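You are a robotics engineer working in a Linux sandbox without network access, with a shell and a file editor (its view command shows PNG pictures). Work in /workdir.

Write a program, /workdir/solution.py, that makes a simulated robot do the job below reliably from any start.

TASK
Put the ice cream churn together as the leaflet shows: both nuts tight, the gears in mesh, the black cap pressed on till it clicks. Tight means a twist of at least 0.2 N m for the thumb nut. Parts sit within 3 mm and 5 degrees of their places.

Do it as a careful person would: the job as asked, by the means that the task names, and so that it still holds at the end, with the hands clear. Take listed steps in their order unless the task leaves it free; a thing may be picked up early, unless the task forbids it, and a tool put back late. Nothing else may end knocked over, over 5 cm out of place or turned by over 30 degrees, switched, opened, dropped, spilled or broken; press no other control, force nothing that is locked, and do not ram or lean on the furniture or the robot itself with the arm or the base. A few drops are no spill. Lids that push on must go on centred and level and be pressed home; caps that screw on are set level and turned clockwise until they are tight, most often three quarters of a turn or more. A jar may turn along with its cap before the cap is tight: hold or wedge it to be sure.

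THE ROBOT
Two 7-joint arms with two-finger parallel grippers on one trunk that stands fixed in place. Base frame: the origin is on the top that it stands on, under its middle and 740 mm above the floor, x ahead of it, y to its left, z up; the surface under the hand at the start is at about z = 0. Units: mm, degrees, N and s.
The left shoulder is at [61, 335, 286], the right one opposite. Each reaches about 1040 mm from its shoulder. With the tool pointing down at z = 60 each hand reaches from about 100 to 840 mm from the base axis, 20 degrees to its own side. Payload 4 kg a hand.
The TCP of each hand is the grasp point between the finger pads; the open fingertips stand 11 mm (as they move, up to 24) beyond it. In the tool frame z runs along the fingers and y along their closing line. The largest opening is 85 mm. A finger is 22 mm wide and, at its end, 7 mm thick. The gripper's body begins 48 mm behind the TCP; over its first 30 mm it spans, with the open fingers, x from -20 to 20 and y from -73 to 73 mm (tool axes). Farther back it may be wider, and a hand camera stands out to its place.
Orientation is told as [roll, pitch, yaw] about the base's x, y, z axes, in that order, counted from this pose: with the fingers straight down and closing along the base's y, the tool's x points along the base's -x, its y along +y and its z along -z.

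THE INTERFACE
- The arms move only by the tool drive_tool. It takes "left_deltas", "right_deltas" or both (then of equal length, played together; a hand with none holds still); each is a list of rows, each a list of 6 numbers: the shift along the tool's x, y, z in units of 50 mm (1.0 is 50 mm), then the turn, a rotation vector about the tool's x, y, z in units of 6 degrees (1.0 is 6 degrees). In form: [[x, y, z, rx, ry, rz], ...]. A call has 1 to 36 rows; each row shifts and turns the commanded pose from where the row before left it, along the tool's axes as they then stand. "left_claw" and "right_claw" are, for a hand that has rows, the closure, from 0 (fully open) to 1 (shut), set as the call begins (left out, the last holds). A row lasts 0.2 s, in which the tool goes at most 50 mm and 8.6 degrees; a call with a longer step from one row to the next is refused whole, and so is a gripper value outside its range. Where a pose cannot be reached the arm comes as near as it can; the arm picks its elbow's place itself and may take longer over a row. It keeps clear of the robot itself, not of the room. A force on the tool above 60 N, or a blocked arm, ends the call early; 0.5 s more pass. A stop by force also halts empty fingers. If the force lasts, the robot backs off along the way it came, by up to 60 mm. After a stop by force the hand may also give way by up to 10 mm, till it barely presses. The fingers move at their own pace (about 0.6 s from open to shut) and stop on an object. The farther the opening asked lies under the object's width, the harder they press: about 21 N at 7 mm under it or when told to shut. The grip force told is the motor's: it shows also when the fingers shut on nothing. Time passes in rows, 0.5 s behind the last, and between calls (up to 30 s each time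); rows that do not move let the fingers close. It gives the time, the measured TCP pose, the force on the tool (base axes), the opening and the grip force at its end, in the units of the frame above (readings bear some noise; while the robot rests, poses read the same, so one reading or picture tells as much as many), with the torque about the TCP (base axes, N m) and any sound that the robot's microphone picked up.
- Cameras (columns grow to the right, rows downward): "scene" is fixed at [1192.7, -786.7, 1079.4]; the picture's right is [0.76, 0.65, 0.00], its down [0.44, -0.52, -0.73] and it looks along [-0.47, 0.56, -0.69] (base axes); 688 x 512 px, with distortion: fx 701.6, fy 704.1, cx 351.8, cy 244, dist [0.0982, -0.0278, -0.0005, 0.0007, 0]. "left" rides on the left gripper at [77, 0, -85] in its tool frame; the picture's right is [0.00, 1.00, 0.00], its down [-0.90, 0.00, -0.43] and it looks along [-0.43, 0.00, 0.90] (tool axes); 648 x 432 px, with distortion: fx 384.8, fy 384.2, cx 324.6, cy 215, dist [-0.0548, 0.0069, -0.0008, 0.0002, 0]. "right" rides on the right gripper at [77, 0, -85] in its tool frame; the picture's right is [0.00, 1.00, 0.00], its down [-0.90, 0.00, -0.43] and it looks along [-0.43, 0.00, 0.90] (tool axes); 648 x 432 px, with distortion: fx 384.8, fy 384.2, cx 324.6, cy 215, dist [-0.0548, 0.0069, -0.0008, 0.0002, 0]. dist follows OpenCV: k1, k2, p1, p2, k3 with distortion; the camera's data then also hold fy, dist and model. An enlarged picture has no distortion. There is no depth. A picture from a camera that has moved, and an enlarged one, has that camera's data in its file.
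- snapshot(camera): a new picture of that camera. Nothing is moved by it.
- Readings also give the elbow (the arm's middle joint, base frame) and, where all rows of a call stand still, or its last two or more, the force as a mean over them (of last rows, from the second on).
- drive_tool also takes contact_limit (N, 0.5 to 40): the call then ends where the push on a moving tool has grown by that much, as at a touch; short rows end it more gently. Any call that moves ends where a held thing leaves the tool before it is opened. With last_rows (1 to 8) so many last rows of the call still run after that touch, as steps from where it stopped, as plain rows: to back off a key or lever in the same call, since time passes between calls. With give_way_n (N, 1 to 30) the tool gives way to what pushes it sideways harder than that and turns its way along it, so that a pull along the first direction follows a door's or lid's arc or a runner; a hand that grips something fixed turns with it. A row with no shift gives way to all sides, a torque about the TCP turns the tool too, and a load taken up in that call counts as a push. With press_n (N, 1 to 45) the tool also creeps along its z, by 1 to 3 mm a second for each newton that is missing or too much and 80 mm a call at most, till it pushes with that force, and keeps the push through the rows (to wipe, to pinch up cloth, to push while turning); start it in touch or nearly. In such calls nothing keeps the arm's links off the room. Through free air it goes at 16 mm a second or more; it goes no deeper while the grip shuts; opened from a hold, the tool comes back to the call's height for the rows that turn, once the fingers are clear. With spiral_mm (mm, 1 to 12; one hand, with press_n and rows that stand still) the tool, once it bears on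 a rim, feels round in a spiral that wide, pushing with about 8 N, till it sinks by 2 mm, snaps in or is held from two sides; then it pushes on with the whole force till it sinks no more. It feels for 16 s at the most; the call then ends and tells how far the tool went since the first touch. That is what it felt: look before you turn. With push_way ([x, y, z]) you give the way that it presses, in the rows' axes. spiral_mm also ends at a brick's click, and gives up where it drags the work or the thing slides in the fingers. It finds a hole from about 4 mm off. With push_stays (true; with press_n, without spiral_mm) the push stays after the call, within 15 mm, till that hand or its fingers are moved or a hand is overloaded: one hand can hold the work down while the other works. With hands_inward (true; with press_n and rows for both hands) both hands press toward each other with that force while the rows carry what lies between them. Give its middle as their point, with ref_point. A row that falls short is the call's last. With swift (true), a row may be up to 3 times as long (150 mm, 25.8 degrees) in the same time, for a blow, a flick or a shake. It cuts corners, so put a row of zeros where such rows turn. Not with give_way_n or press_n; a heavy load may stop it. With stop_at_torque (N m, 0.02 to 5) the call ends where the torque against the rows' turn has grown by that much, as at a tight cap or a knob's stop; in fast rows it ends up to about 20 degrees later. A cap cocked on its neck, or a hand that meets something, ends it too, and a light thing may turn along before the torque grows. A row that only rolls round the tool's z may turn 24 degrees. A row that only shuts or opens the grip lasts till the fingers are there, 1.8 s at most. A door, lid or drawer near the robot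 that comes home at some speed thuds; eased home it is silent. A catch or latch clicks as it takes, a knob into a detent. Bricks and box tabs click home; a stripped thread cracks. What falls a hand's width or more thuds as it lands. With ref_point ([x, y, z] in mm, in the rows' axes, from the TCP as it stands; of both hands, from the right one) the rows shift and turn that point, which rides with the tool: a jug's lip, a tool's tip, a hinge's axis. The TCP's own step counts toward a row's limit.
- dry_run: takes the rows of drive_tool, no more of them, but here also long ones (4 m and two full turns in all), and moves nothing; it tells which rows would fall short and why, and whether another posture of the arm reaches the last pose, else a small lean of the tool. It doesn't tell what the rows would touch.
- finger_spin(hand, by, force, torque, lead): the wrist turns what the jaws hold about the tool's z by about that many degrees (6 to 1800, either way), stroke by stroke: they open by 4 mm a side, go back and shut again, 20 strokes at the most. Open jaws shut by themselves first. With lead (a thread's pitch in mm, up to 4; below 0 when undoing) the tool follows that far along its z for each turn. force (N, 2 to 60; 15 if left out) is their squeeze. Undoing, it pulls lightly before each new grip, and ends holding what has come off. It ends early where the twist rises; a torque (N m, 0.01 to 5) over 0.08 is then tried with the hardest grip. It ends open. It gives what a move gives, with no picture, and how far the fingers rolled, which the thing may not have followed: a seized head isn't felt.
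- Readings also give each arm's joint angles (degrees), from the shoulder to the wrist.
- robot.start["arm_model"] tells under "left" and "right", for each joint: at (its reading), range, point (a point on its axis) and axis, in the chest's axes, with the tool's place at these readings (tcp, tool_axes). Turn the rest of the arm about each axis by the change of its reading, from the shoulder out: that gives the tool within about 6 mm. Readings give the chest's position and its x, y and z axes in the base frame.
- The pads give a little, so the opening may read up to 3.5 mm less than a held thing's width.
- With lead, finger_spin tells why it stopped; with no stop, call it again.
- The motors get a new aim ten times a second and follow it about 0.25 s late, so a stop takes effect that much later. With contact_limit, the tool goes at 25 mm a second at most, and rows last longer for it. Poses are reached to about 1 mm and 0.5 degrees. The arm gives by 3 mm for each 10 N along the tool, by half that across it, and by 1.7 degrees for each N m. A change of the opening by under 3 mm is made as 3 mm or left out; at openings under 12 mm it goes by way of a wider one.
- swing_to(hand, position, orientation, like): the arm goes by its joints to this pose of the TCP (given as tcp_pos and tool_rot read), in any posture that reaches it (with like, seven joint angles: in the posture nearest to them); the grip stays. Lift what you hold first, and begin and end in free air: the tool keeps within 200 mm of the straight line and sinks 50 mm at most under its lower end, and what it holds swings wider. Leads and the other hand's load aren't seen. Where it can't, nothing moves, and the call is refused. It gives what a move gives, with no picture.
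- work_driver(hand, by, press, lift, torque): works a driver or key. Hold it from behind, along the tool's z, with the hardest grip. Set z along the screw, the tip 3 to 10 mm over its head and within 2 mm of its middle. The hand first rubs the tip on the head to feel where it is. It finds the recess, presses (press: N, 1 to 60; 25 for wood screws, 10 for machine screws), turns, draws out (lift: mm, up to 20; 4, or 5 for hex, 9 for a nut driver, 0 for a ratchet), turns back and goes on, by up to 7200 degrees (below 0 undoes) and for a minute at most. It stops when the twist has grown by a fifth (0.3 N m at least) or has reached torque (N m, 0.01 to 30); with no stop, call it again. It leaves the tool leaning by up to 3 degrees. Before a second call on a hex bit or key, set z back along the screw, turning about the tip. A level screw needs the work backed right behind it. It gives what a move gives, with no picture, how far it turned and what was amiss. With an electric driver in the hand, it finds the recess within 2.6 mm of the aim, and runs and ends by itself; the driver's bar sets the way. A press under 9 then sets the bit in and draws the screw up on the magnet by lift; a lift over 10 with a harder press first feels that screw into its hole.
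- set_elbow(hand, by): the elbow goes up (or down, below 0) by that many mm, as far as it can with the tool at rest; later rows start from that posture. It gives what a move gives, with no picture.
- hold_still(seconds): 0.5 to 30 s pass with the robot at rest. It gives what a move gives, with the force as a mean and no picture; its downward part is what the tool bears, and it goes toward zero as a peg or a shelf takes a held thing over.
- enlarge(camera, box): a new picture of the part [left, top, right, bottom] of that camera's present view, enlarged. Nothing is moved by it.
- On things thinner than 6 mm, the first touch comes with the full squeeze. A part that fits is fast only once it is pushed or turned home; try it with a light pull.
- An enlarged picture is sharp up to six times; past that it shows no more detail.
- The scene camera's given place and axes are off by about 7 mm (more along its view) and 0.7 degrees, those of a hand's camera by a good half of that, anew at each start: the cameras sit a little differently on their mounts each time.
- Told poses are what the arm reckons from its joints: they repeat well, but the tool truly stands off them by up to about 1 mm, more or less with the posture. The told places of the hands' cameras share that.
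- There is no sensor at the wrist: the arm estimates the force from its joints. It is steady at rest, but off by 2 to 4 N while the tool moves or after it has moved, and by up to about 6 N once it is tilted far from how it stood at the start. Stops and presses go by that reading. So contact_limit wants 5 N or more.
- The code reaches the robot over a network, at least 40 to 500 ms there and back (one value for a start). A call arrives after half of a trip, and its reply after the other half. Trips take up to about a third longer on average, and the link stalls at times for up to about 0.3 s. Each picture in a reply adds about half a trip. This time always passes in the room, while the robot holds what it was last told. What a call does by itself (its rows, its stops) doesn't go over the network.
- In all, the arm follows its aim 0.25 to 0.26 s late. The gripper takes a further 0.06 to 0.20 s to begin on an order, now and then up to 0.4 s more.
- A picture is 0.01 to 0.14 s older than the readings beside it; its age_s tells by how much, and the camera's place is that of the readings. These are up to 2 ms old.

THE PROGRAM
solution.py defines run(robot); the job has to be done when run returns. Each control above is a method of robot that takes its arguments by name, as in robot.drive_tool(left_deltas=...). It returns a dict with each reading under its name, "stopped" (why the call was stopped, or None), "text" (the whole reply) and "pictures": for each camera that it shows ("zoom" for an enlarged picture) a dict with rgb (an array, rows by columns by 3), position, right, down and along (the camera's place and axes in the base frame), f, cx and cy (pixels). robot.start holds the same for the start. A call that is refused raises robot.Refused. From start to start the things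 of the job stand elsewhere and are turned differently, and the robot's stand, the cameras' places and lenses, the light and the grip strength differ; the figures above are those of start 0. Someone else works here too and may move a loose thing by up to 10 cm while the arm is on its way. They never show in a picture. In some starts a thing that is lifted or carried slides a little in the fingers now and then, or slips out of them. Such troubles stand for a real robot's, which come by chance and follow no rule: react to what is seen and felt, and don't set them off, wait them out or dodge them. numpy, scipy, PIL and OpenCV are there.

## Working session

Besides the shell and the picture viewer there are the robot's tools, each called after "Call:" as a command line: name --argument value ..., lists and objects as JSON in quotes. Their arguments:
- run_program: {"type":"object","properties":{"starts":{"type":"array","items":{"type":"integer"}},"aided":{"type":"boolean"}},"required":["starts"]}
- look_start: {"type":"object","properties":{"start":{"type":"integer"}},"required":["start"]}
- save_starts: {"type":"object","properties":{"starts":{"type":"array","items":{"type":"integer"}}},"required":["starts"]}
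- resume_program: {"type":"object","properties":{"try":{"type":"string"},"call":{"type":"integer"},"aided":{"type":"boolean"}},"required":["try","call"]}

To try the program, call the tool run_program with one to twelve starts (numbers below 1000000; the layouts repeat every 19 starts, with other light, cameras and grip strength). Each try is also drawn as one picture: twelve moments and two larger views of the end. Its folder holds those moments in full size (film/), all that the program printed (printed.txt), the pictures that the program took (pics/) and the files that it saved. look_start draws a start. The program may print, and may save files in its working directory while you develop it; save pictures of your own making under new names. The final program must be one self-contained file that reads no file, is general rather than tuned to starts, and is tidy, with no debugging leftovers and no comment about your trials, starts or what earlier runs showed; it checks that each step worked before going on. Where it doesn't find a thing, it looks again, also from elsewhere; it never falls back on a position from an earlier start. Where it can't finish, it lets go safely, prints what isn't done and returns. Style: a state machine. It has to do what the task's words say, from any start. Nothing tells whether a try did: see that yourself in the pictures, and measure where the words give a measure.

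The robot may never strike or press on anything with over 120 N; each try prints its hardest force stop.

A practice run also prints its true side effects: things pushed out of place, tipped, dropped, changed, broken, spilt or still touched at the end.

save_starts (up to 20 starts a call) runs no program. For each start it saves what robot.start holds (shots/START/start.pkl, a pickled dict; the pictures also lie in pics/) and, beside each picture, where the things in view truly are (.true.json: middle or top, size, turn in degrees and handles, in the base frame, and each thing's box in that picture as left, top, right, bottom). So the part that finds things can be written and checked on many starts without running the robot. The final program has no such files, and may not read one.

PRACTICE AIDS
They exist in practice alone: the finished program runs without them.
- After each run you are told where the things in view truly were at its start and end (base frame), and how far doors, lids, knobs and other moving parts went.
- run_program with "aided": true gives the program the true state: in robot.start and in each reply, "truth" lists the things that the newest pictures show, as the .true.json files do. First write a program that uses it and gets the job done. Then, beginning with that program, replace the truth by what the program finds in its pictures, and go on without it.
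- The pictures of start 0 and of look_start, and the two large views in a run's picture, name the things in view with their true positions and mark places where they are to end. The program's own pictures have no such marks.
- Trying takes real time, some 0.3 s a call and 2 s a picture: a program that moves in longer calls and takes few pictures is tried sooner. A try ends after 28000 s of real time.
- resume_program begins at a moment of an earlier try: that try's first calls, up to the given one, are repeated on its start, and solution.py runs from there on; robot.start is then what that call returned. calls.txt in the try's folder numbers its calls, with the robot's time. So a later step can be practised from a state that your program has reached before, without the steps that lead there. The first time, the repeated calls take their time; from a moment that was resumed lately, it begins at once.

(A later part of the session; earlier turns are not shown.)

```bash
cd /workdir/dev; sed -n 1,300p src/g_job.py
```

```text
# ---------------------------------------------------------------- the job

LOOKOUT = 380.0
MOST_SETBACKS = 10
NUT_TORQUE = 0.3
FIND_ORDER = [BLOCK, BRIDGE, CANISTER, PADDLE, LID, CRANK, NUT, GEAR, CAP]

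# A thing to measure: the point and span to look at, and how far off it may be in place, in turn and in spin.
Guide = collections.namedtuple("Guide", "thing point span shift swivel spins")


def levelled(frame):
    return pose(frame[:3, 3], turn_onto(frame[:3, 2], Z) @ frame[:3, :3])


class Job:
    """The state machine: each state is a method that returns the next state, or None at the end."""

    def __init__(self, robot):
        self.robot = robot
        self.hands = [Hand(robot, side) for side in ("left", "right")]
        self.hand = self.hands[0]  # the one at work; the other waits at the side
        self.pail, self.board, self.leaflet = Thing(PAIL), Thing(BOARD), Thing(LEAFLET)
        self.parts = [Thing(kind) for kind in LEAFLET_ORDER]
        self.plan = None
        self.last_seen = None  # where a lost part was
        self.setbacks = self.regrasps = 0  # since a part last went home

    def run(self):
        state = self.get_ready
        while state:
            try:
                state = state()
            except (Trouble, self.robot.Refused) as trouble:
                print(f"{state.__name__}: {trouble}")
                self.setbacks += 1
                if self.setbacks > MOST_SETBACKS + 3:
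                    break
                state = self.recover if self.setbacks <= MOST_SETBACKS else self.give_up
        undone = [part.kind.name for part in self.parts if not part.home]
        print("Not done: " + ", ".join(undone) if undone else "The churn is put together.")

    # ---- what is known

    def known(self, *but):
        things = [self.pail, self.board, self.leaflet, *self.parts]
        return [thing for thing in things if thing.frame is not None and thing not in (*but, self.hand.load)]

    def room(self, *but):
        return Room(self.known(*but), self.board.frame)

    def part(self, kind):
        return next(part for part in self.parts if part.kind is kind)

    def staged(self, views, *but):
        """Tells the views what may stand in their way, other than the given things."""
        things = [(thing.shape, thing.frame) for thing in self.known(self.board, *but)]
        for view in views:
            load = [(self.hand.load.shape, view.tool @ self.hand.hold)] if self.hand.load else []
            view.blockers = [view.fingers, *load, *things]
        return views

    def lose(self, thing):
        self.last_seen, thing.frame, thing.home = thing.middle(), None, False

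    def place_pail(self, frame):
        """Notes a new pose of the pail; what is home in it goes along."""
        for part in self.parts:
            if part.home:
                part.frame = frame @ inverse(self.pail.frame) @ part.frame
        self.pail.frame = frame

    def seats(self, part):
        """The free poses in which a part would be home."""
        kind, axis = part.kind, self.pail.frame
        if kind is BLOCK:
            seats = [spun(axis, yaw) @ pose((62, 0, 0)) for yaw in range(45, 360, 90)]
        elif kind is BRIDGE:
            seats = [axis]
        elif kind is NUT:
            seats = [axis @ upright((x, 0, 0), yaw) for x in (STUD_X, -STUD_X) for yaw in ROUND]
        elif kind is GEAR:
            paddle = self.part(PADDLE).frame
            seats = [upright(transform(paddle, (0, 0, PADDLE_LENGTH)), yaw_of(paddle) + yaw) for yaw in range(0, 360, 90)]
        elif kind in (CRANK, CAP):
            pin = transform(self.part(BRIDGE).frame, (0, PIN_Y, 10))
            gear = self.part(GEAR).frame
            line = np.degrees(np.arctan2(*(pin - gear[:3, 3])[1::-1]))
            in_mesh = line + 186 - wrap(yaw_of(gear) - line, 30) * 12 / 30
            seats = [upright(pin, in_mesh + yaw) for yaw in range(0, 360, 12)]
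        elif kind is CANISTER:
            seats = [spun(axis, yaw) for yaw in ROUND]
        else:
            seats = [upright(self.part(CANISTER).frame[:3, 3], yaw) for yaw in ROUND]
        taken = [other.frame for other in self.known(part) if other.kind is kind]
        seats = [raised(seat, axis[2, 3] + kind.seat - seat[2, 3]) for seat in seats]
        return np.array([seat for seat in seats if all(level_gap(seat, other) > 25 for other in taken)]).reshape(-1, 4, 4)

    def nearest_seat(self, part, frame):
        return min(self.seats(part), key=lambda seat: gap(seat, frame) + 0.3 * twist_between(seat, frame))

    # ---- moving about

    def way_to(self, tool, opening=None):
        hand = self.hand
        return self.room().route(hand, hand.tool, tool, max(opening or 0, hand.width), hand.cargo())

    def go(self, tool, opening=None):
        hand, path = self.hand, self.way_to(tool, opening)
        if path is None:
            raise Trouble(f"no clear way for the {hand.side} arm")
        hand.move(path, 30.0 if hand.load else 46.0, opening)
        hand.raise_elbow()

    def park(self):
        self.go(tool_at((400, self.hand.sign * 560, LOOKOUT), np.array([0, 0, 0, -self.hand.sign * 90])))

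    def use(self, hand):
        if hand is not self.hand:
            self.park()
            self.hand = hand

    def calibrate(self):
        """Calibrates the working hand's camera if it isn't yet, over another background if need be."""
        hand = self.hand
        for attempt in range(4):
            if hand.calibrated:
                return
            if attempt:
                self.go(shifted(hand.tool, (0, -hand.sign * 70, 0)))
            hand.calibrated = hand.calibrate() > 0.6 - 0.1 * attempt

    def wide_view(self, coverage):
        hand, tool = coverage.best_view(self.hands, self.hand, self.board.frame, self.last_seen)
        self.use(hand)
        self.go(tool, 0.0 if hand.calibrated else None)
        self.calibrate()
        if hand.width > 3:
            hand.set_opening(0)
        view = self.staged([hand.look()])[0]
        coverage.note(view)
        return view

    def close_views(self, place, radius, *but):
        """Two enlarged pictures of a place from different sides."""
        self.use(min(self.hands, key=lambda hand: np.linalg.norm(hand.shoulder - place) + 150 * (hand is not self.hand)))
        self.calibrate()
        views = []
        for _ in range(2):
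            ways = [place - view.eye for view in views]
            for tool in itertools.islice(self.room(*but).viewpoints(self.hand, place, radius, ways), 5):
                if self.way_to(tool, FULL_OPENING):
                    self.go(tool, FULL_OPENING)
                    views.append(self.hand.look(place, 2 * radius + 45))
                    break
        return self.staged(views, *but)

    # ---- finding

    def find_pail(self, views):
        self.staged(views, self.pail)
        sightings = [recognise(PAIL, seed, views, 45, PAIL.usual, (BOARD_TOP,)) for seed in seeds(PAIL, views, None, 2)]
        if self.pail.frame is not None:
            sightings.append(track(PAIL, self.pail.frame, views, (3, 3, 0.5), (0.1, 0.1, 2), 6))
        if sightings and likeliest(sightings).match > 0.4:
            frame = levelled(track(PAIL, levelled(likeliest(sightings).frame), views, (3, 3, 0.5), (0.1, 0.1, 2)).frame)
            if self.board.frame is None:
                self.pail.frame = frame
                self.board.frame = find_board(frame, self.staged(views))
            self.place_pail(spun(frame, 180) if abs(wrap(yaw_of(frame) - yaw_of(self.board.frame))) > 90 else frame)

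    def find_part(self, kind, views, tried):
        """Looks for one more part of a kind. Tells whether it found a missing part."""
        places = seeds(kind, self.staged(views), self.board.frame, 6)
        if kind is PADDLE:
            places.insert(0, transform(self.board.frame, (*PADDLE_HOLDER, 70)))
        if kind.shape.radius > SMALL:
            for lies_tried in (kind.usual, kind.unusual):
                for place in places[:3]:
                    sighting = recognise(kind, place, views, 0.25 * kind.shape.radius + 16, lies_tried)
                    if sighting.match > 0.46 and sighting.length > 3 * kind.shape.radius and self.adopt(sighting):
                        return True
            return False
        for place in [p for p in places[:3] if all(np.linalg.norm(p - old) > 15 for old in tried[kind.tint])][:2]:
            tried[kind.tint].append(place)
            close = self.close_views(place, kind.shape.radius + 8)
            if close:
                alike = [other for other in FIND_ORDER if other.tint == kind.tint]
                sighting = likeliest(recognise(other, place, close, 0.3 * kind.shape.radius + 7, other.usual) for other in alike)
                if sighting.match < 0.38 and kind.unusual:
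                    sighting = recognise(kind, place, close, 20, kind.unusual)
                if sighting.match > 0.38 and self.adopt(sighting):
                    return True
        return False

    def adopt(self, sighting):
        """Gives a sighting to a part whose place is unknown, unless it shows a known part again."""
        middle = transform(sighting.frame, sighting.kind.shape.middle)
        same = [part for part in self.parts if part.kind is sighting.kind]
        if any(part.frame is not None and np.linalg.norm(part.middle() - middle) < 14 for part in same):
            return False
        for part in same:
            if part.frame is None:
                part.frame = sighting.frame
                return True
        return False

    def check_neighbours(self):
        """Looks whether the loose parts below the hand still lie where they did."""
        view = self.staged([self.hand.look()])[0]
        view.balance(self.board.frame)
        near = [part for part in self.parts if part.frame is not None and not part.home and level_gap(part.frame, view.tool) < 220]
        moved = [part for part in near if is_gone(part, self.staged([view], part)[0])]
        for part in moved:
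            self.lose(part)
        if moved:
            raise Trouble(f"the {moved[0].kind.name} has been moved")

    def look_closely(self, part, levels=(0, BOARD_TOP, 21)):
        """Finds a part anew that lies near where it was let go."""
        close = self.close_views(part.middle(), part.shape.radius + 10, part)
        sighting = recognise(part.kind, part.middle(), close, 14, part.kind.usual, levels) if close else None
        if sighting and sighting.match > 0.38:
            part.frame = sighting.frame
        else:
            self.lose(part)

    # ---- states: finding and planning

    def get_ready(self):
        for self.hand in self.hands[::-1]:
            self.hand.move([raised(self.hand.tool, max(LOOKOUT - self.hand.tool[2, 3], 1))])
        self.hand = self.hands[1]
        self.use(self.hands[0])
        return self.survey

    def survey(self):
        """Looks over the table from one place after another until every part is found."""
        coverage, views, tried = Coverage(), [], collections.defaultdict(list)
        first_time = self.leaflet.frame is None
        for count in range(1, 15):
            views.append(self.wide_view(coverage))
            if self.pail.frame is None or count == (5 if first_time else 2):
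                self.find_pail(views)
            if self.pail.frame is None or count < (5 if first_time else 2):
                continue
            for view in self.staged(views):
                view.balance(self.board.frame)
            if self.leaflet.frame is None:
                self.last_seen = transform(self.board.frame, (0, 260, 0))
                views.append(self.wide_view(coverage))
                views[-1].balance(self.board.frame)
                self.leaflet.frame, self.last_seen = find_leaflet(self.board.frame, views), None
            for kind in FIND_ORDER:
                while any(part.kind is kind and part.frame is None for part in self.parts) and self.find_part(kind, views, tried):
                    pass
            due = [part for part in self.parts if not part.home][0]
            if all(part.frame is not None for part in self.parts) or (count >= 9 and due.frame is not None):
                self.last_seen = None
                return self.choose
        self.setbacks += 3
        raise Trouble("not every part could be found")

    def best_plan(self, due):
        """Straight to the seat if a hand can do that well, else by way of the board."""
        best, least = None, 12.0 + 4 * self.regrasps
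        pairs = sorted(itertools.product(self.hands, due), key=lambda pair: np.linalg.norm(pair[0].shoulder - pair[1].middle()))
        for final in (True, False)[:1 + (self.regrasps < 7)]:
            for hand, part in pairs:
                change = 1.5 * (hand is not self.hand)
                found = self.room(part).plan(hand, part, self.seats(part) if final else None, least - change)
                if found:
                    least, best = found[0] + change - 0.7, found[1]
            if best:
                return best
            least = np.inf
        return None

    def passable(self, plan):
        """Whether there is a way to the part, and one for the part from there to its goal."""
        hand, tool = plan.hand, plan.origin @ plan.grip
        cargo = transform(inverse(plan.grip), plan.thing.shape.sparse)
        return (self.room().route(hand, hand.tool, backed(tool, STAND_OFF), max(plan.opening, hand.width))
                and self.room(plan.thing).route(hand, raised(tool, LIFT), plan.hover() @ plan.grip, plan.width, cargo))

    def choose(self):
        """Plans the leaflet's next step."""
        waiting = [part for part in self.parts if not part.home]
        if not waiting:
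            return self.finish
        due = [part for part in waiting if part.kind is waiting[0].kind and part.frame is not None]
        if not due or self.last_seen is not None:
            return self.survey
        for _ in range(8):
            self.plan = self.best_plan(due)
            if self.plan is None:
                break
            if self.passable(self.plan):
```

```bash
cd /workdir/dev; sed -n 300,600p src/g_job.py; cat harness.py trace.py lib.py lv.py; cat dev.json; ls; ls ../runs | tail -20
```

```text
            if self.passable(self.plan):
                return self.approach
            self.plan.shun()
        self.lose(due[0])
        raise Trouble(f"no hand can take the {due[0].kind.name}")

    # ---- states: taking a part

    def approach(self):
        plan, part = self.plan, self.plan.thing
        self.use(plan.hand)
        self.calibrate()
        hand, before = self.hand, backed(part.frame @ plan.grip, STAND_OFF)
        path = self.way_to(before, plan.opening)
        if path is None:
            plan.shun()
            raise Trouble(f"no clear way to the {part.kind.name}")
        high = max([0] + [index for index, tool in enumerate(path) if tool[2, 3] > max(before[2, 3], TALLEST_LOOSE + 25)])
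        hand.move(path[:high + 1], 46.0, plan.opening)
        hand.raise_elbow()
        if self.setbacks < MOST_SETBACKS / 2:
            self.check_neighbours()
        hand.move([*path[high + 1:], before], 30.0)
        view = hand.look(part.middle(), 2 * part.shape.radius + 30)
        sighting = track(part.kind, part.frame, self.staged([view], part), (2, 2, 0.5), (1, 1, 2), 8)
        if sighting.match < 0.35:
            self.lose(part)
            raise Trouble(f"the {part.kind.name} isn't where it was")
        moved, part.frame, plan.origin = gap(part.frame, sighting.frame), sighting.frame, sighting.frame
        if moved > 6:
            raise Trouble(f"the {part.kind.name} has been moved")
        return self.grasp

    def grasp(self):
        plan, hand, part = self.plan, self.hand, self.plan.thing
        tool = part.frame @ plan.grip
        if hand.feel_to(tool, via=backed(tool, STAND_OFF - 15)) and gap(hand.tool, tool) > 2.5:
            plan.shun()
            self.lose(part)
            raise Trouble(f"the fingers met something on the way to the {part.kind.name}")
        hand.set_opening(0)
        if not max(plan.width - 5, 0.6) < hand.width < plan.width + 3:
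            hand.set_opening(plan.opening)
            self.lose(part)
            raise Trouble(f"the fingers didn't close on the {part.kind.name} as they should")
        hand.load, hand.hold = part, inverse(plan.grip) if gap(hand.tool, tool) < 0.5 else inverse(hand.tool) @ part.frame
        if part.kind is NUT and plan.final and level_gap(part.frame, plan.goal) < 3:
            return self.tighten
        hand.move([raised(hand.tool, LIFT)], 12.0)
        return self.carry

    def measure_hold(self):
        hand = self.hand
        kind = hand.load.kind
        view = hand.look(transform(hand.tool @ hand.hold, kind.shape.middle), 2 * kind.shape.radius + 24)
        sighting = track_held(kind, hand.hold, view)
        if sighting.match > 0.3:
            hand.hold = inverse(view.tool) @ sighting.frame
        return sighting.match > 0.3

    def carry(self):
        plan, hand = self.plan, self.hand
        self.measure_hold()
        self.go(plan.hover() @ inverse(hand.hold))
        return self.align if plan.final else self.set_down

    def set_down(self):
        """Sets the part down, to take it anew."""
        plan, hand, part = self.plan, self.hand, self.plan.thing
        self.measure_hold()
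        tool = plan.goal @ inverse(hand.hold)
        hand.feel_to(raised(tool, -2), via=raised(tool, 15))
        self.release()
        self.regrasps += 1
        self.look_closely(part)
        return self.choose

    def release(self):
        """Lets go of the part and draws the hand back."""
        hand, part = self.hand, self.hand.load
        part.frame, hand.load = hand.tool @ hand.hold, None
        hand.set_opening(min(self.plan.width + 9, FULL_OPENING))
        hand.move([backed(hand.tool, 32)], 15.0)

    # ---- states: putting a part in

    def guides(self, kind):
        """What to measure before a part goes in."""
        pail = Guide(self.pail, (0, 0, 100), 230, (3, 3, 1), (0.1, 0.1, 1.5), (0,))
        canister = Guide(self.part(CANISTER), (0, 0, 115), 130, (2, 2, 1), (0.2, 0.2, 0.1), (0,))
        leaning = Guide(self.part(PADDLE), (0, 0, PADDLE_LENGTH - 15), 60, (3, 3, 0.5), (2, 2, 5), (0,))
        paddle = Guide(self.part(PADDLE), (0, 0, PADDLE_LENGTH - 8), 36, (1.5, 1.5, 0.5), (0.2, 0.2, 8), (0, 15, -15, 30, -30, 45))
        bridge = Guide(self.part(BRIDGE), (0, 15, 10), 200, (2, 2, 1), (0.2, 0.2, 1.5), (0,))
        gear = Guide(self.part(GEAR), (0, 0, 10), 50, (1.5, 1.5, 0.7), (0.5, 0.5, 5), (0, 10, -10))
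        return {CANISTER: [pail], BLOCK: [pail], PADDLE: [canister], LID: [canister, leaning], BRIDGE: [pail, paddle],
                NUT: [pail], GEAR: [paddle], CRANK: [bridge, gear], CAP: [bridge]}[kind]

    def outlooks(self, guides):
        """Two poses of the tool near the present one from which the camera sees the guides past the load."""
        hand, tools = self.hand, self.room().nearby(self.hand)
        lengths = np.zeros((len(tools), len(guides)))
        for (row, tool), (column, guide) in itertools.product(enumerate(tools), enumerate(guides)):
            camera, thing = hand.camera(tool), guide.thing
            camera.blockers = [(finger_shape(round(hand.width)), tool), (hand.load.shape, tool @ hand.hold),
                               *((other.shape, other.frame) for other in self.known(self.board, thing))]
            index = thing.shape.contour(transform(inverse(thing.frame), camera.eye))
            index = index[np.linalg.norm(thing.shape.points[index] - guide.point, axis=1) < guide.span / 2]
            points = transform(thing.frame, thing.shape.points[index[::1 + len(index) // 120]])
            seen = camera.inside(camera.project(points), 8) & ~camera.blocked(points, [(thing.shape, thing.frame)])
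            lengths[row, column] = seen.mean() / np.linalg.norm(points.mean(0) - camera.eye)
        scores = (lengths / (lengths.max(0) + 1e-9)).min(1) - np.array([gap(tool, hand.tool) for tool in tools]) / 350
        first = tools[scores.argmax()]
        return tools[np.argmax(scores + [min(level_gap(tool, first), 50) / 50 for tool in tools])], first

    def align(self):
        """Measures the held part and what takes it with one camera, so that the camera's errors cancel."""
        plan, hand, kind = self.plan, self.hand, self.plan.thing.kind
        above, guides = hand.tool, self.guides(kind)
        views = [[] for _ in guides]
        for tool in self.outlooks(guides):
            hand.move([above, tool], 20.0)
            for guide, seen in zip(guides, views):
                seen.append(hand.look(transform(guide.thing.frame, guide.point), guide.span))
        hand.move([above], 20.0)
        if not self.measure_hold():
            raise Trouble(f"the {kind.name} can't be made out in the fingers")
        for (thing, _, _, shift, swivel, spins), seen in zip(guides, views):
            sighting = track(thing.kind, thing.frame, self.staged(seen, thing), shift, swivel, 7, spins)
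            if sighting.match < 0.3:
                self.last_seen = self.pail.middle()
                raise Trouble(f"the {thing.kind.name} isn't where it was")
            if thing is self.pail:
                self.place_pail(levelled(sighting.frame))
            else:
                thing.frame = sighting.frame
        plan.goal = self.nearest_seat(plan.thing, plan.goal)
        if self.room().hand_gap(hand, plan.goal @ inverse(hand.hold), hand.width + 3) < 0.3:
            return self.put_back
        return self.insert

    def height_left(self):
        return (self.hand.tool @ self.hand.hold)[2, 3] - self.plan.goal[2, 3]

    def thread_on_paddle(self):
        """Brings the held part's hole over the top of the paddle's shaft, which may lean, and a little way down it."""
        hand, top = self.hand, transform(self.part(PADDLE).frame, (0, 0, PADDLE_LENGTH))
        tool = pose(top, self.plan.goal[:3, :3]) @ inverse(hand.hold)
        hand.move([raised(tool, 8)], 8.0)
        if hand.feel_to(raised(tool, -6)):
            hand.press(-Z, 5.0, 3.0)

    def insert(self):
        """Lowers the part onto its seat; where it catches, it feels round for the way, then tries it turned a little."""
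        plan, hand, kind = self.plan, self.hand, self.plan.thing.kind
        hand.sounds.clear()
        if kind in (LID, BRIDGE):
            self.thread_on_paddle()
            height = max(self.height_left() - 4, 0)
        else:
            height = kind.entry - kind.seat + 6
            hand.move([raised(plan.goal, height) @ inverse(hand.hold)], 8.0)
        for twist in (0, 1, -1, 2, -2)[:5 if kind.wiggle else 2]:
            seated = spun(plan.goal, twist * kind.wiggle) @ inverse(hand.hold)
            hand.feel_to(raised(seated, -2), via=raised(seated, height))
            if self.height_left() > kind.slack:
                hand.press(-Z, min(kind.push, 10), 3.0)
            if self.height_left() < kind.slack:
                return {NUT: self.tighten, LID: self.press_home, CAP: self.press_home}.get(kind, self.let_go)
            hand.move([raised(hand.tool, 3)], 5.0)
            height = self.height_left()
        raise Trouble(f"the {kind.name} stays {self.height_left():.0f} mm above its seat")

    def press_home(self):
        self.hand.press(-Z, self.plan.thing.kind.push)
        return self.let_go

    def tighten(self):
        hand = self.hand
        for _ in range(8):
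            before = hand.tool
            reply = hand.call("finger_spin", hand=hand.side, by=720, force=15, torque=NUT_TORQUE, lead=1.0)
            log(reply["text"][:200], "...", reply["text"][-500:])
            track(NUT, raised(self.plan.goal, self.height_left()), self.staged([hand.look(transform(self.plan.goal, (0, 0, 10)), 50)], hand.load), (0.3, 0.3, 3), (0.1, 0.1, 10), 0.1, (0, 10, 20))
            if before[2, 3] - hand.tool[2, 3] < 1.2 or self.height_left() < -2:
                break
        return self.let_go

    def let_go(self):
        self.release()
        clicked = any("click" in sound for sound in self.hand.sounds)
        return self.snap_cap if self.plan.thing.kind is CAP and not clicked else self.verify

    def snap_cap(self):
        """Presses the cap down with the shut fingertips till it clicks."""
        hand, cap, clear = self.hand, self.plan.thing, self.hand.tool
        hand.set_opening(0)
        hand.move([pose(transform(cap.frame, (0, 0, 22)) + fingertip(0) * Z, clear[:3, :3])], 8.0)
        hand.press(-Z, 38.0)
        hand.move([clear], 8.0)
        cap.frame = self.plan.goal
        return self.verify

    def is_seated(self, part):
        return part.frame is not None and gap(part.frame, self.plan.goal) < 3 and tilt_of(part.frame) < 4

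    def verify(self):
        """Looks at the part just put in, and from two other sides if it doesn't seem home."""
        hand, part = self.hand, self.plan.thing
        opening = min(2 * part.shape.radius + 20, FULL_OPENING)
        if self.room().hand_gap(hand, hand.tool, opening) > 5:
            hand.set_opening(opening)
        views = self.staged([hand.look(part.middle(), 2 * part.shape.radius + 30)], part)
        seat = upright(self.plan.goal[:3, 3], yaw_of(part.frame))
        sighting = likeliest(track(part.kind, raised(seat, rise), views, (1, 1, 1.5), (0.2, 0.2, 4)) for rise in (0, 3, 7))
        part.frame = sighting.frame
        if sighting.match < 0.4 or not self.is_seated(part):
            self.look_closely(part, seat[2, 3] + np.arange(0, 25, 6))
        if not self.is_seated(part):
            raise Trouble(f"the {part.kind.name} isn't home")
        if part.kind is LID:
            paddle = self.part(PADDLE)
            paddle.frame = upright((*part.frame[:2, 3], paddle.frame[2, 3]), yaw_of(paddle.frame))
        part.home, self.setbacks, self.regrasps = True, 0, 0
        for hand in self.hands:
            hand.shunned.clear()
        return self.choose

    # ---- states: setbacks and endings

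    def back_off(self):
        """Takes the hand out of wherever it has got stuck."""
        hand = self.hand
        if hand.load and hand.width < 0.6:
            hand.load.frame = hand.tool @ hand.hold
            self.lose(hand.load)
            hand.load = None
        if not hand.load:
            hand.move([backed(hand.tool, 40 if self.room().free_gap(hand, hand.tool, hand.width) < 20 else 1)], 10.0)
        elif level_gap(hand.tool @ hand.hold, self.plan.goal) < 15:
            hand.move([raised(hand.tool, max((self.plan.hover() - hand.tool @ hand.hold)[2, 3], 1))], 10.0)

    def recover(self):
        self.back_off()
        if not self.hand.load:
            return self.choose
        return self.put_back if self.last_seen is not None or self.setbacks % 2 == 0 else self.carry

    def put_back(self):
        """Takes the held part back to where it lay."""
        self.plan.shun()
        self.plan.goal, self.plan.final = self.plan.origin, False
        return self.carry

    def give_up(self):
        """Sets down what is held, where it lay if there is a way, and takes the hand clear."""
        hand = self.hand
        self.back_off()
        if hand.load:
            above = raised(self.plan.origin, LIFT) @ inverse(hand.hold)
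            if self.way_to(above):
                self.go(above)
            hand.feel_to(raised(hand.tool, -(hand.tool @ hand.hold)[2, 3]))
            self.release()
        return self.finish

    def finish(self):
        self.park()


def run(robot):
    Job(robot).run()


# ================================================================ DEV ONLY
import os, pickle, time, json
np.set_printoptions(suppress=True, precision=2, linewidth=200)
LOGF = open('log.txt', 'w', buffering=1)
class Spy:
    def __init__(s, robot):
        s.r = robot; s.start = robot.start; s.Refused = robot.Refused; s.n = 0; s.t = robot.start['time_s']; s.t0 = time.time(); s.truth = robot.start.get('truth')
    def __getattr__(s, name):
        f = getattr(s.r, name)
        def g(**k):
            try: r = f(**k)
            except s.r.Refused as e:
                s.n += 1; log('REFUSED', name, e); raise
            s.n += 1
            s.t = r.get('time_s', s.t)
            if 'truth' in r: s.truth = r['truth']
            if name not in ('snapshot', 'enlarge'):
                side = k.get('hand') or ('left' if 'left_deltas' in k else 'right')
                o = {a: (len(b) if a.endswith('deltas') else (round(b, 2) if isinstance(b, float) else b)) for a, b in k.items()}
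                skip = ('left_', 'right_', 'chest', 'time_s', 'text', 'pictures', 'truth', 'stopped')
                ex = {a: b for a, b in r.items() if not a.startswith(skip) and 'joints allow' not in a}
                log('   ', name, o, *[r.get(side + '_' + q) for q in ('tcp_pos', 'tool_rot', 'wrist_force', 'width')], 'j', (r.get(side + '_joint angles') or [])[5:], r['stopped'] or '', ex or '')
            return r
        return g
SPY = None
def log(*a):
    print(f'[{SPY.n} {SPY.t:.0f}s r{time.time() - SPY.t0:.0f} c{time.process_time():.0f}]' if SPY else '', *a, file=LOGF)
def ps(f):
    if f is None: return 'None'
    return '(%.1f %.1f %.1f yaw %.1f tilt %.1f)' % (*f[:3, 3], yaw_of(f), tilt_of(f))
NAMES = {'steel canister': CANISTER, 'freezer block': BLOCK, 'churn paddle': PADDLE, 'white canister lid': LID, 'red bridge': BRIDGE, 'small gear': GEAR,
         'crank gear': CRANK, 'thumb nut': NUT, 'pin cap': CAP, 'churn pail': PAIL, 'ice cream churn leaflet': LEAFLET}
def truth_things(truth):
    out = []
    for t in truth:
        k = NAMES.get(t['name'])
        if k is None: continue
        R = turn(Z, t['yaw']) @ turn(X, t['tilt'])
        f = pose(np.array(t['centre']) - R @ k.shape.middle, R)
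        if k is LEAFLET: f = upright((*t['centre'][:2], 0), t['yaw'])
        out.append(Thing(k, f))
        if k is PAIL: out.append(Thing(BOARD, f))
    return out
def overlay(name, view, items, scale=1):
    im = cv2.resize(view.rgb[:, :, ::-1], None, fx=scale, fy=scale, interpolation=cv2.INTER_CUBIC)
    im = (255 * (im / 255.) ** 0.8).astype(np.uint8)
    for sh, fr in items:
        if fr is None: continue
        idx = view.edges(sh, fr)
        if len(idx[0]) == 0: continue
        for q in view.trace(sh, fr, *idx)[1]:
            cv2.circle(im, (int((q[0] + .5) * scale * 16 - 8), int((q[1] + .5) * scale * 16 - 8)), 14, (255, 0, 255), -1, cv2.LINE_AA, 4)
    if name: cv2.imwrite(name + '.jpg', im)
    return im


# ---- DEV: tracing, overlays, checkpoints
DEV = json.load(open('/workdir/dev/dev.json'))
os.makedirs('ov', exist_ok=True)
OVN = [0]
def save_ov(tag, views, sighting):
    ims = []
    for v in views[:3]:
        im = overlay(None, v, [(sighting.kind.shape, sighting.frame)])
        ims.append(cv2.resize(im, (648, 432), interpolation=cv2.INTER_AREA))
    OVN[0] += 1
    name = '%03d_%d_%s_%s' % (OVN[0], SPY.n, tag, sighting.kind.name.replace(' ', ''))
    if ims: cv2.imwrite('ov_' + name + '.jpg', np.hstack(ims), [cv2.IMWRITE_JPEG_QUALITY, 85])
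    return name
def diff(a, b):
    return 'd=%s r=%s' % (b[:3, 3] - a[:3, 3], turn_vector(b[:3, :3] @ a[:3, :3].T))
_track, _recognise, _track_held, _is_gone = track, recognise, track_held, is_gone
QUIET = [False]
def track(kind, frame, views, *a, **k):
    s = _track(kind, frame, views, *a, **k)
    if not QUIET[0]: log('TRACK', save_ov('track', views, s), 'match %.2f len %.0f' % (s.match, s.length), ps(s.frame), diff(frame, s.frame))
    return s
def is_gone(thing, view):
    QUIET[0] = True; r = _is_gone(thing, view); QUIET[0] = False
    if r: log('GONE', save_ov('gone', [view], Sighting(thing.kind, thing.frame, [view])))
    return r
def recognise(kind, place, views, *a, **k):
    s = _recognise(kind, place, views, *a, **k)
    log('RECOG', save_ov('recog', views, s) if len(views) <= 2 and s.match > .3 else kind.name, place, 'match %.2f len %.0f merit %.0f' % (s.match, s.length, s.merit), ps(s.frame))
    return s
def track_held(kind, hold, view):
    s = _track_held(kind, hold, view); h = inverse(view.tool) @ s.frame
    log('HELD', save_ov('held', [view], s), 'match %.2f len %.0f' % (s.match, s.length), 'tool axes', diff(hold, h), 'hold', h[:3, 3])
    return s
CK = {}
def snapshot_state(job, name):
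    idx = lambda t: None if t is None else job.parts.index(t)
    p = job.plan
    return dict(state=name, n=SPY.n, things=[(t.frame, t.home) for t in [job.pail, job.board, job.leaflet] + job.parts], hand=job.hands.index(job.hand),
        hands=[dict(correction=h.correction, calibrated=h.calibrated, width=h.width, tool=h.tool, hold=h.hold, load=idx(h.load)) for h in job.hands],
        plan=p and dict(vars(p), hand=job.hands.index(p.hand), thing=idx(p.thing)), last_seen=job.last_seen)
def restore_state(job, c):
    for t, (f, home) in zip([job.pail, job.board, job.leaflet] + job.parts, c['things']): t.frame, t.home = f, home
    job.hand = job.hands[c['hand']]; job.last_seen = c['last_seen']
    for h, d in zip(job.hands, c['hands']):
        vars(h).update(d); h.load = None if d['load'] is None else job.parts[d['load']]
    if c['plan']:
        job.plan = Plan.__new__(Plan); vars(job.plan).update(c['plan'], hand=job.hands[c['plan']['hand']], thing=job.parts[c['plan']['thing']])
STATES = [n for n in 'get_ready survey choose approach grasp carry set_down align insert tighten press_home let_go snap_cap verify recover inspect finish give_up put_back'.split() if hasattr(Job, n)]
def wrap_state(name):
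    f = getattr(Job, name)
    def g(self):
        if name == 'get_ready' and DEV.get('resume'):
            C = pickle.load(open(DEV['resume'] + '/ckpt.pkl', 'rb')); c = C[DEV['call']]
            restore_state(self, c); SPY.n = c['n']; log('RESUMED', c['state'])
            return getattr(self, DEV.get('state') or c['state'])
        CK[SPY.n] = snapshot_state(self, name); pickle.dump(CK, open('ckpt.pkl', 'wb'))
        p = self.plan
        log('STATE', name, *(['plan', p.hand.side, p.thing.kind.name, 'final' if p.final else 'REST', 'from', ps(p.thing.frame), 'lean %.0f' % angle_between((p.thing.frame @ p.grip)[:3, 2], -Z), 'grip', p.grip[:3, 3], 'goal', ps(p.goal)] if name == 'approach' else [p.thing.kind.name] if p else []))
        if name == 'choose' and sum(t.home for t in self.parts) >= DEV.get('stop_after', 99): return None
        if name == 'choose':
            for t in self.parts:
                if t.kind.name in DEV.get('skip', ()) and t.frame is not None and not t.home: t.home = True
            if self.setbacks > DEV.get('max_setbacks', 99):
                t = [t for t in self.parts if not t.home][0]
                if t.kind in (NUT, BLOCK, GEAR) and t.frame is not None and DEV.get('go_on'): log('DEV SKIP', t.kind.name); t.home = True; self.setbacks = self.regrasps = 0
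                else: log('DEV STOP'); return None
        if self.setbacks > DEV.get('max_setbacks', 99) + 2 or SPY.t > DEV.get('max_time', 1e9): log('DEV STOP'); return None
        try: return f(self)
        except (Trouble, self.robot.Refused) as e:
            log('TROUBLE', name, e); raise
        except Exception:
            import traceback; log('CRASH', traceback.format_exc()); print('CRASH', traceback.format_exc()[-400:]); return None
    g.__name__ = name; setattr(Job, name, g)
for _n in STATES: wrap_state(_n)
def run(robot):
    global SPY
    if DEV.get('resume') and 'arm_model' not in robot.start:
        robot.start['arm_model'] = pickle.load(open('/workdir/shots/0/start.pkl', 'rb'))['arm_model']
    SPY = Spy(robot)
    Job(SPY).run()
    log('END')
import glob,sys,os,json,pickle,time
for _f in sorted(glob.glob('/workdir/dev/src/*.py')): exec(compile(open(_f).read(),_f,'exec'))
exec(open('/workdir/dev/harness.py').read().replace("open('log.txt', 'w', buffering=1)","sys.stdout"))
from mont import mont
def pic(d,n):
    calls=[l.split() for l in open(d+'/calls.txt')]; shots=[int(c[0]) for c in calls if c[-1] in ('enlarge','snapshot')]
    fs=sorted((f for f in glob.glob(f'{d}/pics/*.png') if not os.path.basename(f).startswith('000_')),key=lambda f:int(os.path.basename(f).split('_')[0]))
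    f=fs[shots.index(n)]; p=json.load(open(f[:-4]+'.json')); p['rgb']=cv2.imread(f)[:,:,::-1].copy(); return p
def dataset(d):
    D=pickle.load(open(d+'/data.pkl','rb')); out=[]
    for tag,side,n,tool,w in D['views']:
        v=View(pic(d,n),D['cal'][side],w); v.tag=tag; v.side=side; out.append(v)
    return D,out
class FakeRobot:
    Refused=KeyError
    def __init__(s,n): s.start=pickle.load(open(f'/workdir/shots/{n%19}/start.pkl','rb'))
def load_job(run,call):
    d='/workdir/runs/'+run.replace(':','_start'); C=pickle.load(open(d+'/ckpt.pkl','rb'))
    c=C[max(k for k in C if k<=call)]; job=Job(FakeRobot(int(run.split(':')[1])))
    src=open('/workdir/dev/trace.py').read(); i=src.index('def restore_state'); j=src.index('STATES ='); exec(src[i:j],globals())
    restore_state(job,c)
    for h in job.hands:
        h.told=h.tool; h.roll=float(h.posture(h.tool)[2]); h.width=c['hands'][job.hands.index(h)].get('width',85.)
    print('loaded',c['n'],c['state']); return job
import sys,re
d=sys.argv[1]; a=int(sys.argv[2]) if len(sys.argv)>2 else 0; b=int(sys.argv[3]) if len(sys.argv)>3 else 10**9
mode=sys.argv[4] if len(sys.argv)>4 else ''
import glob
lastn=lastk=None
kindof=lambda t:t.split()[1].split('_')[-1]
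d=glob.glob('/workdir/runs/'+d.replace(':','_start'))[0]
for l in open(d+'/log.txt'):
    m=re.match(r'\[(\d+) (\d+)s r(\d+) c(\d+)\]\s*(.*)',l)
    if not m:
        if a<=n<=b and not re.match(r'(left_|right_|chest|fingers|strokes|stopped)',l): print(l.rstrip()[:200])
        continue
    n=int(m[1]); t=m[5]
    if not a<=n<=b: continue
    if t.startswith('time_s'): continue
    if t.startswith('TRACK') and n==lastn and kindof(t)==lastk: continue
    lastn,lastk=n,(kindof(t) if t.startswith('TRACK') else '')
    t=re.sub(r'stopped in row .{0,20}: the force on the tool changed.*?(tool got|measured one)','TOUCH',t)
    t=re.sub(r'^(TRACK|HELD) (\d+)_\d+_(track|held)_',r'\1 \2 ',t)
    call=re.match(r'(drive_tool|set_elbow|finger_spin|hold_still|swing_to)',t)
    special=call and re.search(r'stopped|heard|contact|press|finger_spin|reach',t)
    if 'a' not in mode and ((call and not special) or t.startswith('RECOG') and 'r' not in mode): continue
    if t.startswith('STATE') and not t.startswith(('STATE approach','STATE survey')) and 'a' not in mode: continue
    t=re.sub(r"'(left|right)_deltas': ",'n',t); t=re.sub(r"'(left|right)_claw': ",'claw ',t); t=t.replace('drive_tool ','').replace("'",'').replace('; the commanded pose is now the measured one','').replace('freezer block','block').replace('freezerblock','block')
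    t=re.sub(r' j \[.*?\]','',t) if 'j' not in mode else t
    t=re.sub(r'push_way: \[.*?\]','',t); t=re.sub(r'\s+',' ',t).replace(', ',' ').replace('[ ','[').replace(' ]',']')
    print(f'{n} {m[2]}s'+(f' r{m[3]} c{m[4]}' if 't' in mode else ''),t[:int(330)])
{"max_setbacks":2,"max_time":1500,"skip":["freezer block"],"go_on":true}
build.sh
c1.py
c2.py
cal4.pkl
collect.py
d1.pkl
d1.py
d2.py
d3.py
d4.py
d5.py
dev.json
dims.py
ex1.py
ex2.py
ex3.py
ex_lib.py
f1.py
f2.py
f3.py
f4.py
f5.py
harness.py
lib.py
lv.py
mont.py
p1.py
poses4.pkl
r1.py
src
src_v1
t1.py
trace.py
w1.py
w2.py
w3.py
007_start5
007_start7
007_start8
007_start9
008_start11
008_start17
008_start4
008_start7
009_start0
009_start1
009_start11
009_start13
009_start14
009_start15
009_start17
009_start2
009_start4
009_start7
009_start8
009_start9
```

```bash
cd /workdir/dev; grep -n "STATE\|TROUBLE" ../runs/009_start17/log.txt | cut -c1-150 | sed -n 1,140p | awk '{$2="";$3="";$4=""; print}' | tr '\n' ';' | cut -c1-3000; echo; python3 lv.py 009:17 0 1000 | grep -n -i "nut\|spin" | cut -c1-330 | head -50
```

```text
1:[0    STATE get_ready;6:[4    STATE survey;51:[44    STATE choose;52:[44    STATE approach plan right canister final from (552.3 -369.3 12.2 yaw -2.0 tilt 0.1) lean 0 grip [-37.21 -13.54 121.41] goal (550;60:[55    STATE grasp canister;64:[58    STATE carry canister;67:[60    STATE align canister;73:[66    STATE insert canister;76:[68    STATE let_go canister;79:[70    STATE verify canister;84:[72    STATE choose canister;85:[72    STATE approach plan left paddle final from (494.7 260.1 12.9 yaw 90.1 tilt 0.0) lean 0 grip [ 0. 0. 167.43] goal (549.2 -;90:[77    STATE grasp paddle;94:[80    STATE carry paddle;97:[82    STATE align paddle;103:[88    STATE insert paddle;106:[90    STATE let_go paddle;109:[92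    STATE verify paddle;114:[94    STATE choose paddle;115:[94    STATE approach plan right lid final from (679.5 -339.4 10.7 yaw -0.2 tilt 0.5) lean 1 grip [ 0. 0. 37.03] goal (548.2 -4.0;120:[99    STATE grasp lid;124:[102    STATE carry lid;127:[104    STATE align lid;134:[112    STATE insert lid;138:[115    STATE press_home lid;140:[116    STATE let_go lid;143:[118    STATE verify lid;148:[120    STATE choose lid;149:[120    STATE approach plan left bridge final from (580.0 150.1 20.5 yaw 0.1 tilt 0.1) lean 0 grip [ 0. 21. 15.47] goal (550.7 -6.;154:[125    STATE grasp bridge;158:[128    STATE carry bridge;161:[130    STATE align bridge;168:[138    STATE insert bridge;172:[141    STATE let_go bridge;175:[143    STATE verify bridge;180:[145    STATE choose bridge;181:[145    STATE approach plan left thumb nut final from (527.2 249.3 11.5 yaw -5.9 tilt 0.3) lean 0 grip [ 0. 0. 28.09] goal (549.9;185:[149    STATE grasp thumb nut;189:[152    STATE carry thumb nut;192:[154    STATE align thumb nut;198:[160    STATE insert thumb nut;201:[162    STATE tighten thumb nut;271:[168    STATE let_go thumb nut;274:[170    STATE verify thumb nut;279:[172    STATE choose thumb nut;280:[172    STATE approach plan left thumb nut final from (722.0 164.9 12.0 yaw 17.2 tilt 0.7) lean 1 grip [ 0. 0. 28.09] goal (549;284:[176    STATE grasp thumb nut;288:[179    STATE carry thumb nut;291:[181    STATE align thumb nut;297:[187    STATE insert thumb nut;300:[189    STATE tighten thumb nut;392:[197    STATE let_go thumb nut;395:[199    STATE verify thumb nut;400:[201    STATE choose thumb nut;401:[201    STATE approach plan left small gear final from (430.3 227.0 11.7 yaw 32.0 tilt 0.1) lean 0 grip [ 0. 0. 35.45] goal (54;405:[205    STATE grasp small gear;409:[208    STATE carry small gear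;412:[210    STATE align small gear;418:[216    STATE insert small gear;421:[218    STATE let_go small gear;424:[220    STATE verify small gear;429:[222    STATE choose small gear;430:[222    STATE approach plan left crank gear final from (495.2 370.2 13.1 yaw -79.0 tilt 0.3) lean 0 grip [20. 0. 42.5] goal (508.;434:[226    STATE grasp crank gear;438:[229    STATE carry crank gear;441:[231    STATE align crank gear;448:[239    STATE insert crank gear;451:[241    STATE let_go cran

41:145 360s STATE approach plan left thumb nut final from (527.2 249.3 11.5 yaw -5.9 tilt 0.3) lean 0 grip [0. 0. 28.09] goal (549.9 82.7 172.1 yaw -15.0 tilt 0.0)
42:149 368s TRACK 040 thumbnut match 0.94 len 128 (527.7 249.3 11.9 yaw -6.2 tilt 0.1) d=[0.53 0.01 0.46] r=[-0.16 -0.22 -0.27]
44:153 376s HELD 041 thumbnut match 0.96 len 105 tool axes d=[0.9 0.09 -0.26] r=[-0.65 0.12 0.82] hold [0.9 0.09 27.83]
45:160 389s HELD 042 thumbnut match 0.79 len 87 tool axes d=[0.04 0.03 -0.07] r=[-0.11 -0. 0.1] hold [0.94 0.12 27.76]
48:163 443s finger_spin {hand: left by: 720 force: 15 torque: 0.3 lead: 1.0} [550.2 82.6 202.7] [1.1 0.1 0.9] [-0.3 -0.7 0.2] 37.2 {fingers rolled: 720.0 strokes: 5}
49:164 443s TRACK 044 thumbnut match 0.91 len 87 (550.0 83.3 175.9 yaw -21.1 tilt 0.0) d=[0.35 0. 0.99] r=[-0. 0.02 -6.14]
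50:165 503s finger_spin {hand: left by: 720 force: 15 torque: 0.3 lead: 1.0} [551.5 83.4 200.3] [1.0 0.0 0.7] [-0.6 -1.2 0.0] 37.2 {fingers rolled: 720.0 strokes: 5}
51:166 503s TRACK 045 thumbnut match 0.88 len 102 (550.3 83.5 174.2 yaw -21.6 tilt 0.0) d=[0.62 0.19 1.7] r=[0. 0.03 -6.61]
52:167 562s finger_spin {hand: left by: 720 force: 15 torque: 0.3 lead: 1.0} [551.0 82.8 197.2] [1.4 -0.7 0.7] [-0.9 -0.7 0.1] 36.7 {fingers rolled: 720.0 strokes: 5}
53:168 562s TRACK 046 thumbnut match 0.23 len 17 (549.6 83.6 168.0 yaw 12.6 tilt 0.0) d=[-0.06 0.29 -1.49] r=[-0. 0. 27.54]
54:172 567s TRACK 047 thumbnut match 0.88 len 126 (550.5 83.8 172.1 yaw 158.5 tilt 0.0) d=[0.83 0.5 0.06] r=[0.03 -0. -6.31]
55:172 567s STATE approach plan left thumb nut final from (722.0 164.9 12.0 yaw 17.2 tilt 0.7) lean 1 grip [0. 0. 28.09] goal (549.8 -92.7 172.0 yaw -15.0 tilt 0.0)
56:176 575s TRACK 050 thumbnut match 0.94 len 129 (722.3 165.5 12.6 yaw 17.2 tilt 0.3) d=[0.28 0.59 0.56] r=[0.42 0.4 0.01]
58:180 582s HELD 051 thumbnut match 0.98 len 107 tool axes d=[-0.03 -0.12 -0.31] r=[0.97 -0.24 0.48] hold [-0.03 -0.12 27.78]
59:187 596s HELD 052 thumbnut match 0.87 len 96 tool axes d=[0.05 -0. -0.] r=[0.07 0.25 0.11] hold [0.02 -0.12 27.78]
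62:190 660s finger_spin {hand: left by: 720 force: 15 torque: 0.3 lead: 1.0} [549.5 -92.6 203.1] [1.6 -0.4 30.3] [0.1 -1.0 0.7] 36.4 {fingers rolled: 720.0 strokes: 5}
63:191 660s TRACK 054 thumbnut match 0.91 len 110 (549.4 -92.3 176.2 yaw 7.8 tilt 0.0) d=[-0.58 -0.07 0.88] r=[0.01 -0.02 22.94]
64:192 719s finger_spin {hand: left by: 720 force: 15 torque: 0.3 lead: 1.0} [549.6 -93.8 200.6] [2.0 -0.6 29.9] [0.4 -0.5 0.9] 37.2 {fingers rolled: 720.0 strokes: 5}
65:193 719s TRACK 055 thumbnut match 0.92 len 113 (549.2 -92.6 174.1 yaw -22.7 tilt 0.0) d=[-0.7 -0.38 1.28] r=[0.02 -0.03 -7.5]
66:194 778s finger_spin {hand: left by: 720 force: 15 torque: 0.3 lead: 1.0} [549.1 -93.1 197.5] [1.9 -1.0 29.9] [0.8 -0.2 0.2] 36.7 {fingers rolled: 720.0 strokes: 5}
67:195 778s TRACK 056 thumbnut match 0.91 len 111 (549.2 -92.4 172.3 yaw 7.4 tilt 0.0) d=[-0.75 -0.25 2.51] r=[0.02 -0.03 22.58]
68:196 792s finger_spin {hand: left by: 720 force: 15 torque: 0.3 lead: 1.0} [549.3 -93.8 197.5] [1.2 -0.1 8.8] [0.4 -1.0 0.8] 36.1 the twist at the wrist rose to the torque asked for {fingers rolled: 11.0 strokes: 2}
69:197 792s TRACK 057 thumbnut match 0.94 len 108 (549.2 -92.8 171.9 yaw 15.8 tilt 0.0) d=[-0.71 -0.65 2.19] r=[0. -0.05 30.96]
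70:201 797s TRACK 058 thumbnut match 0.88 len 126 (548.9 -92.6 172.0 yaw -44.1 tilt 0.0) d=[-1. -0.45 0.17] r=[-0.04 -0. -7.27]
```

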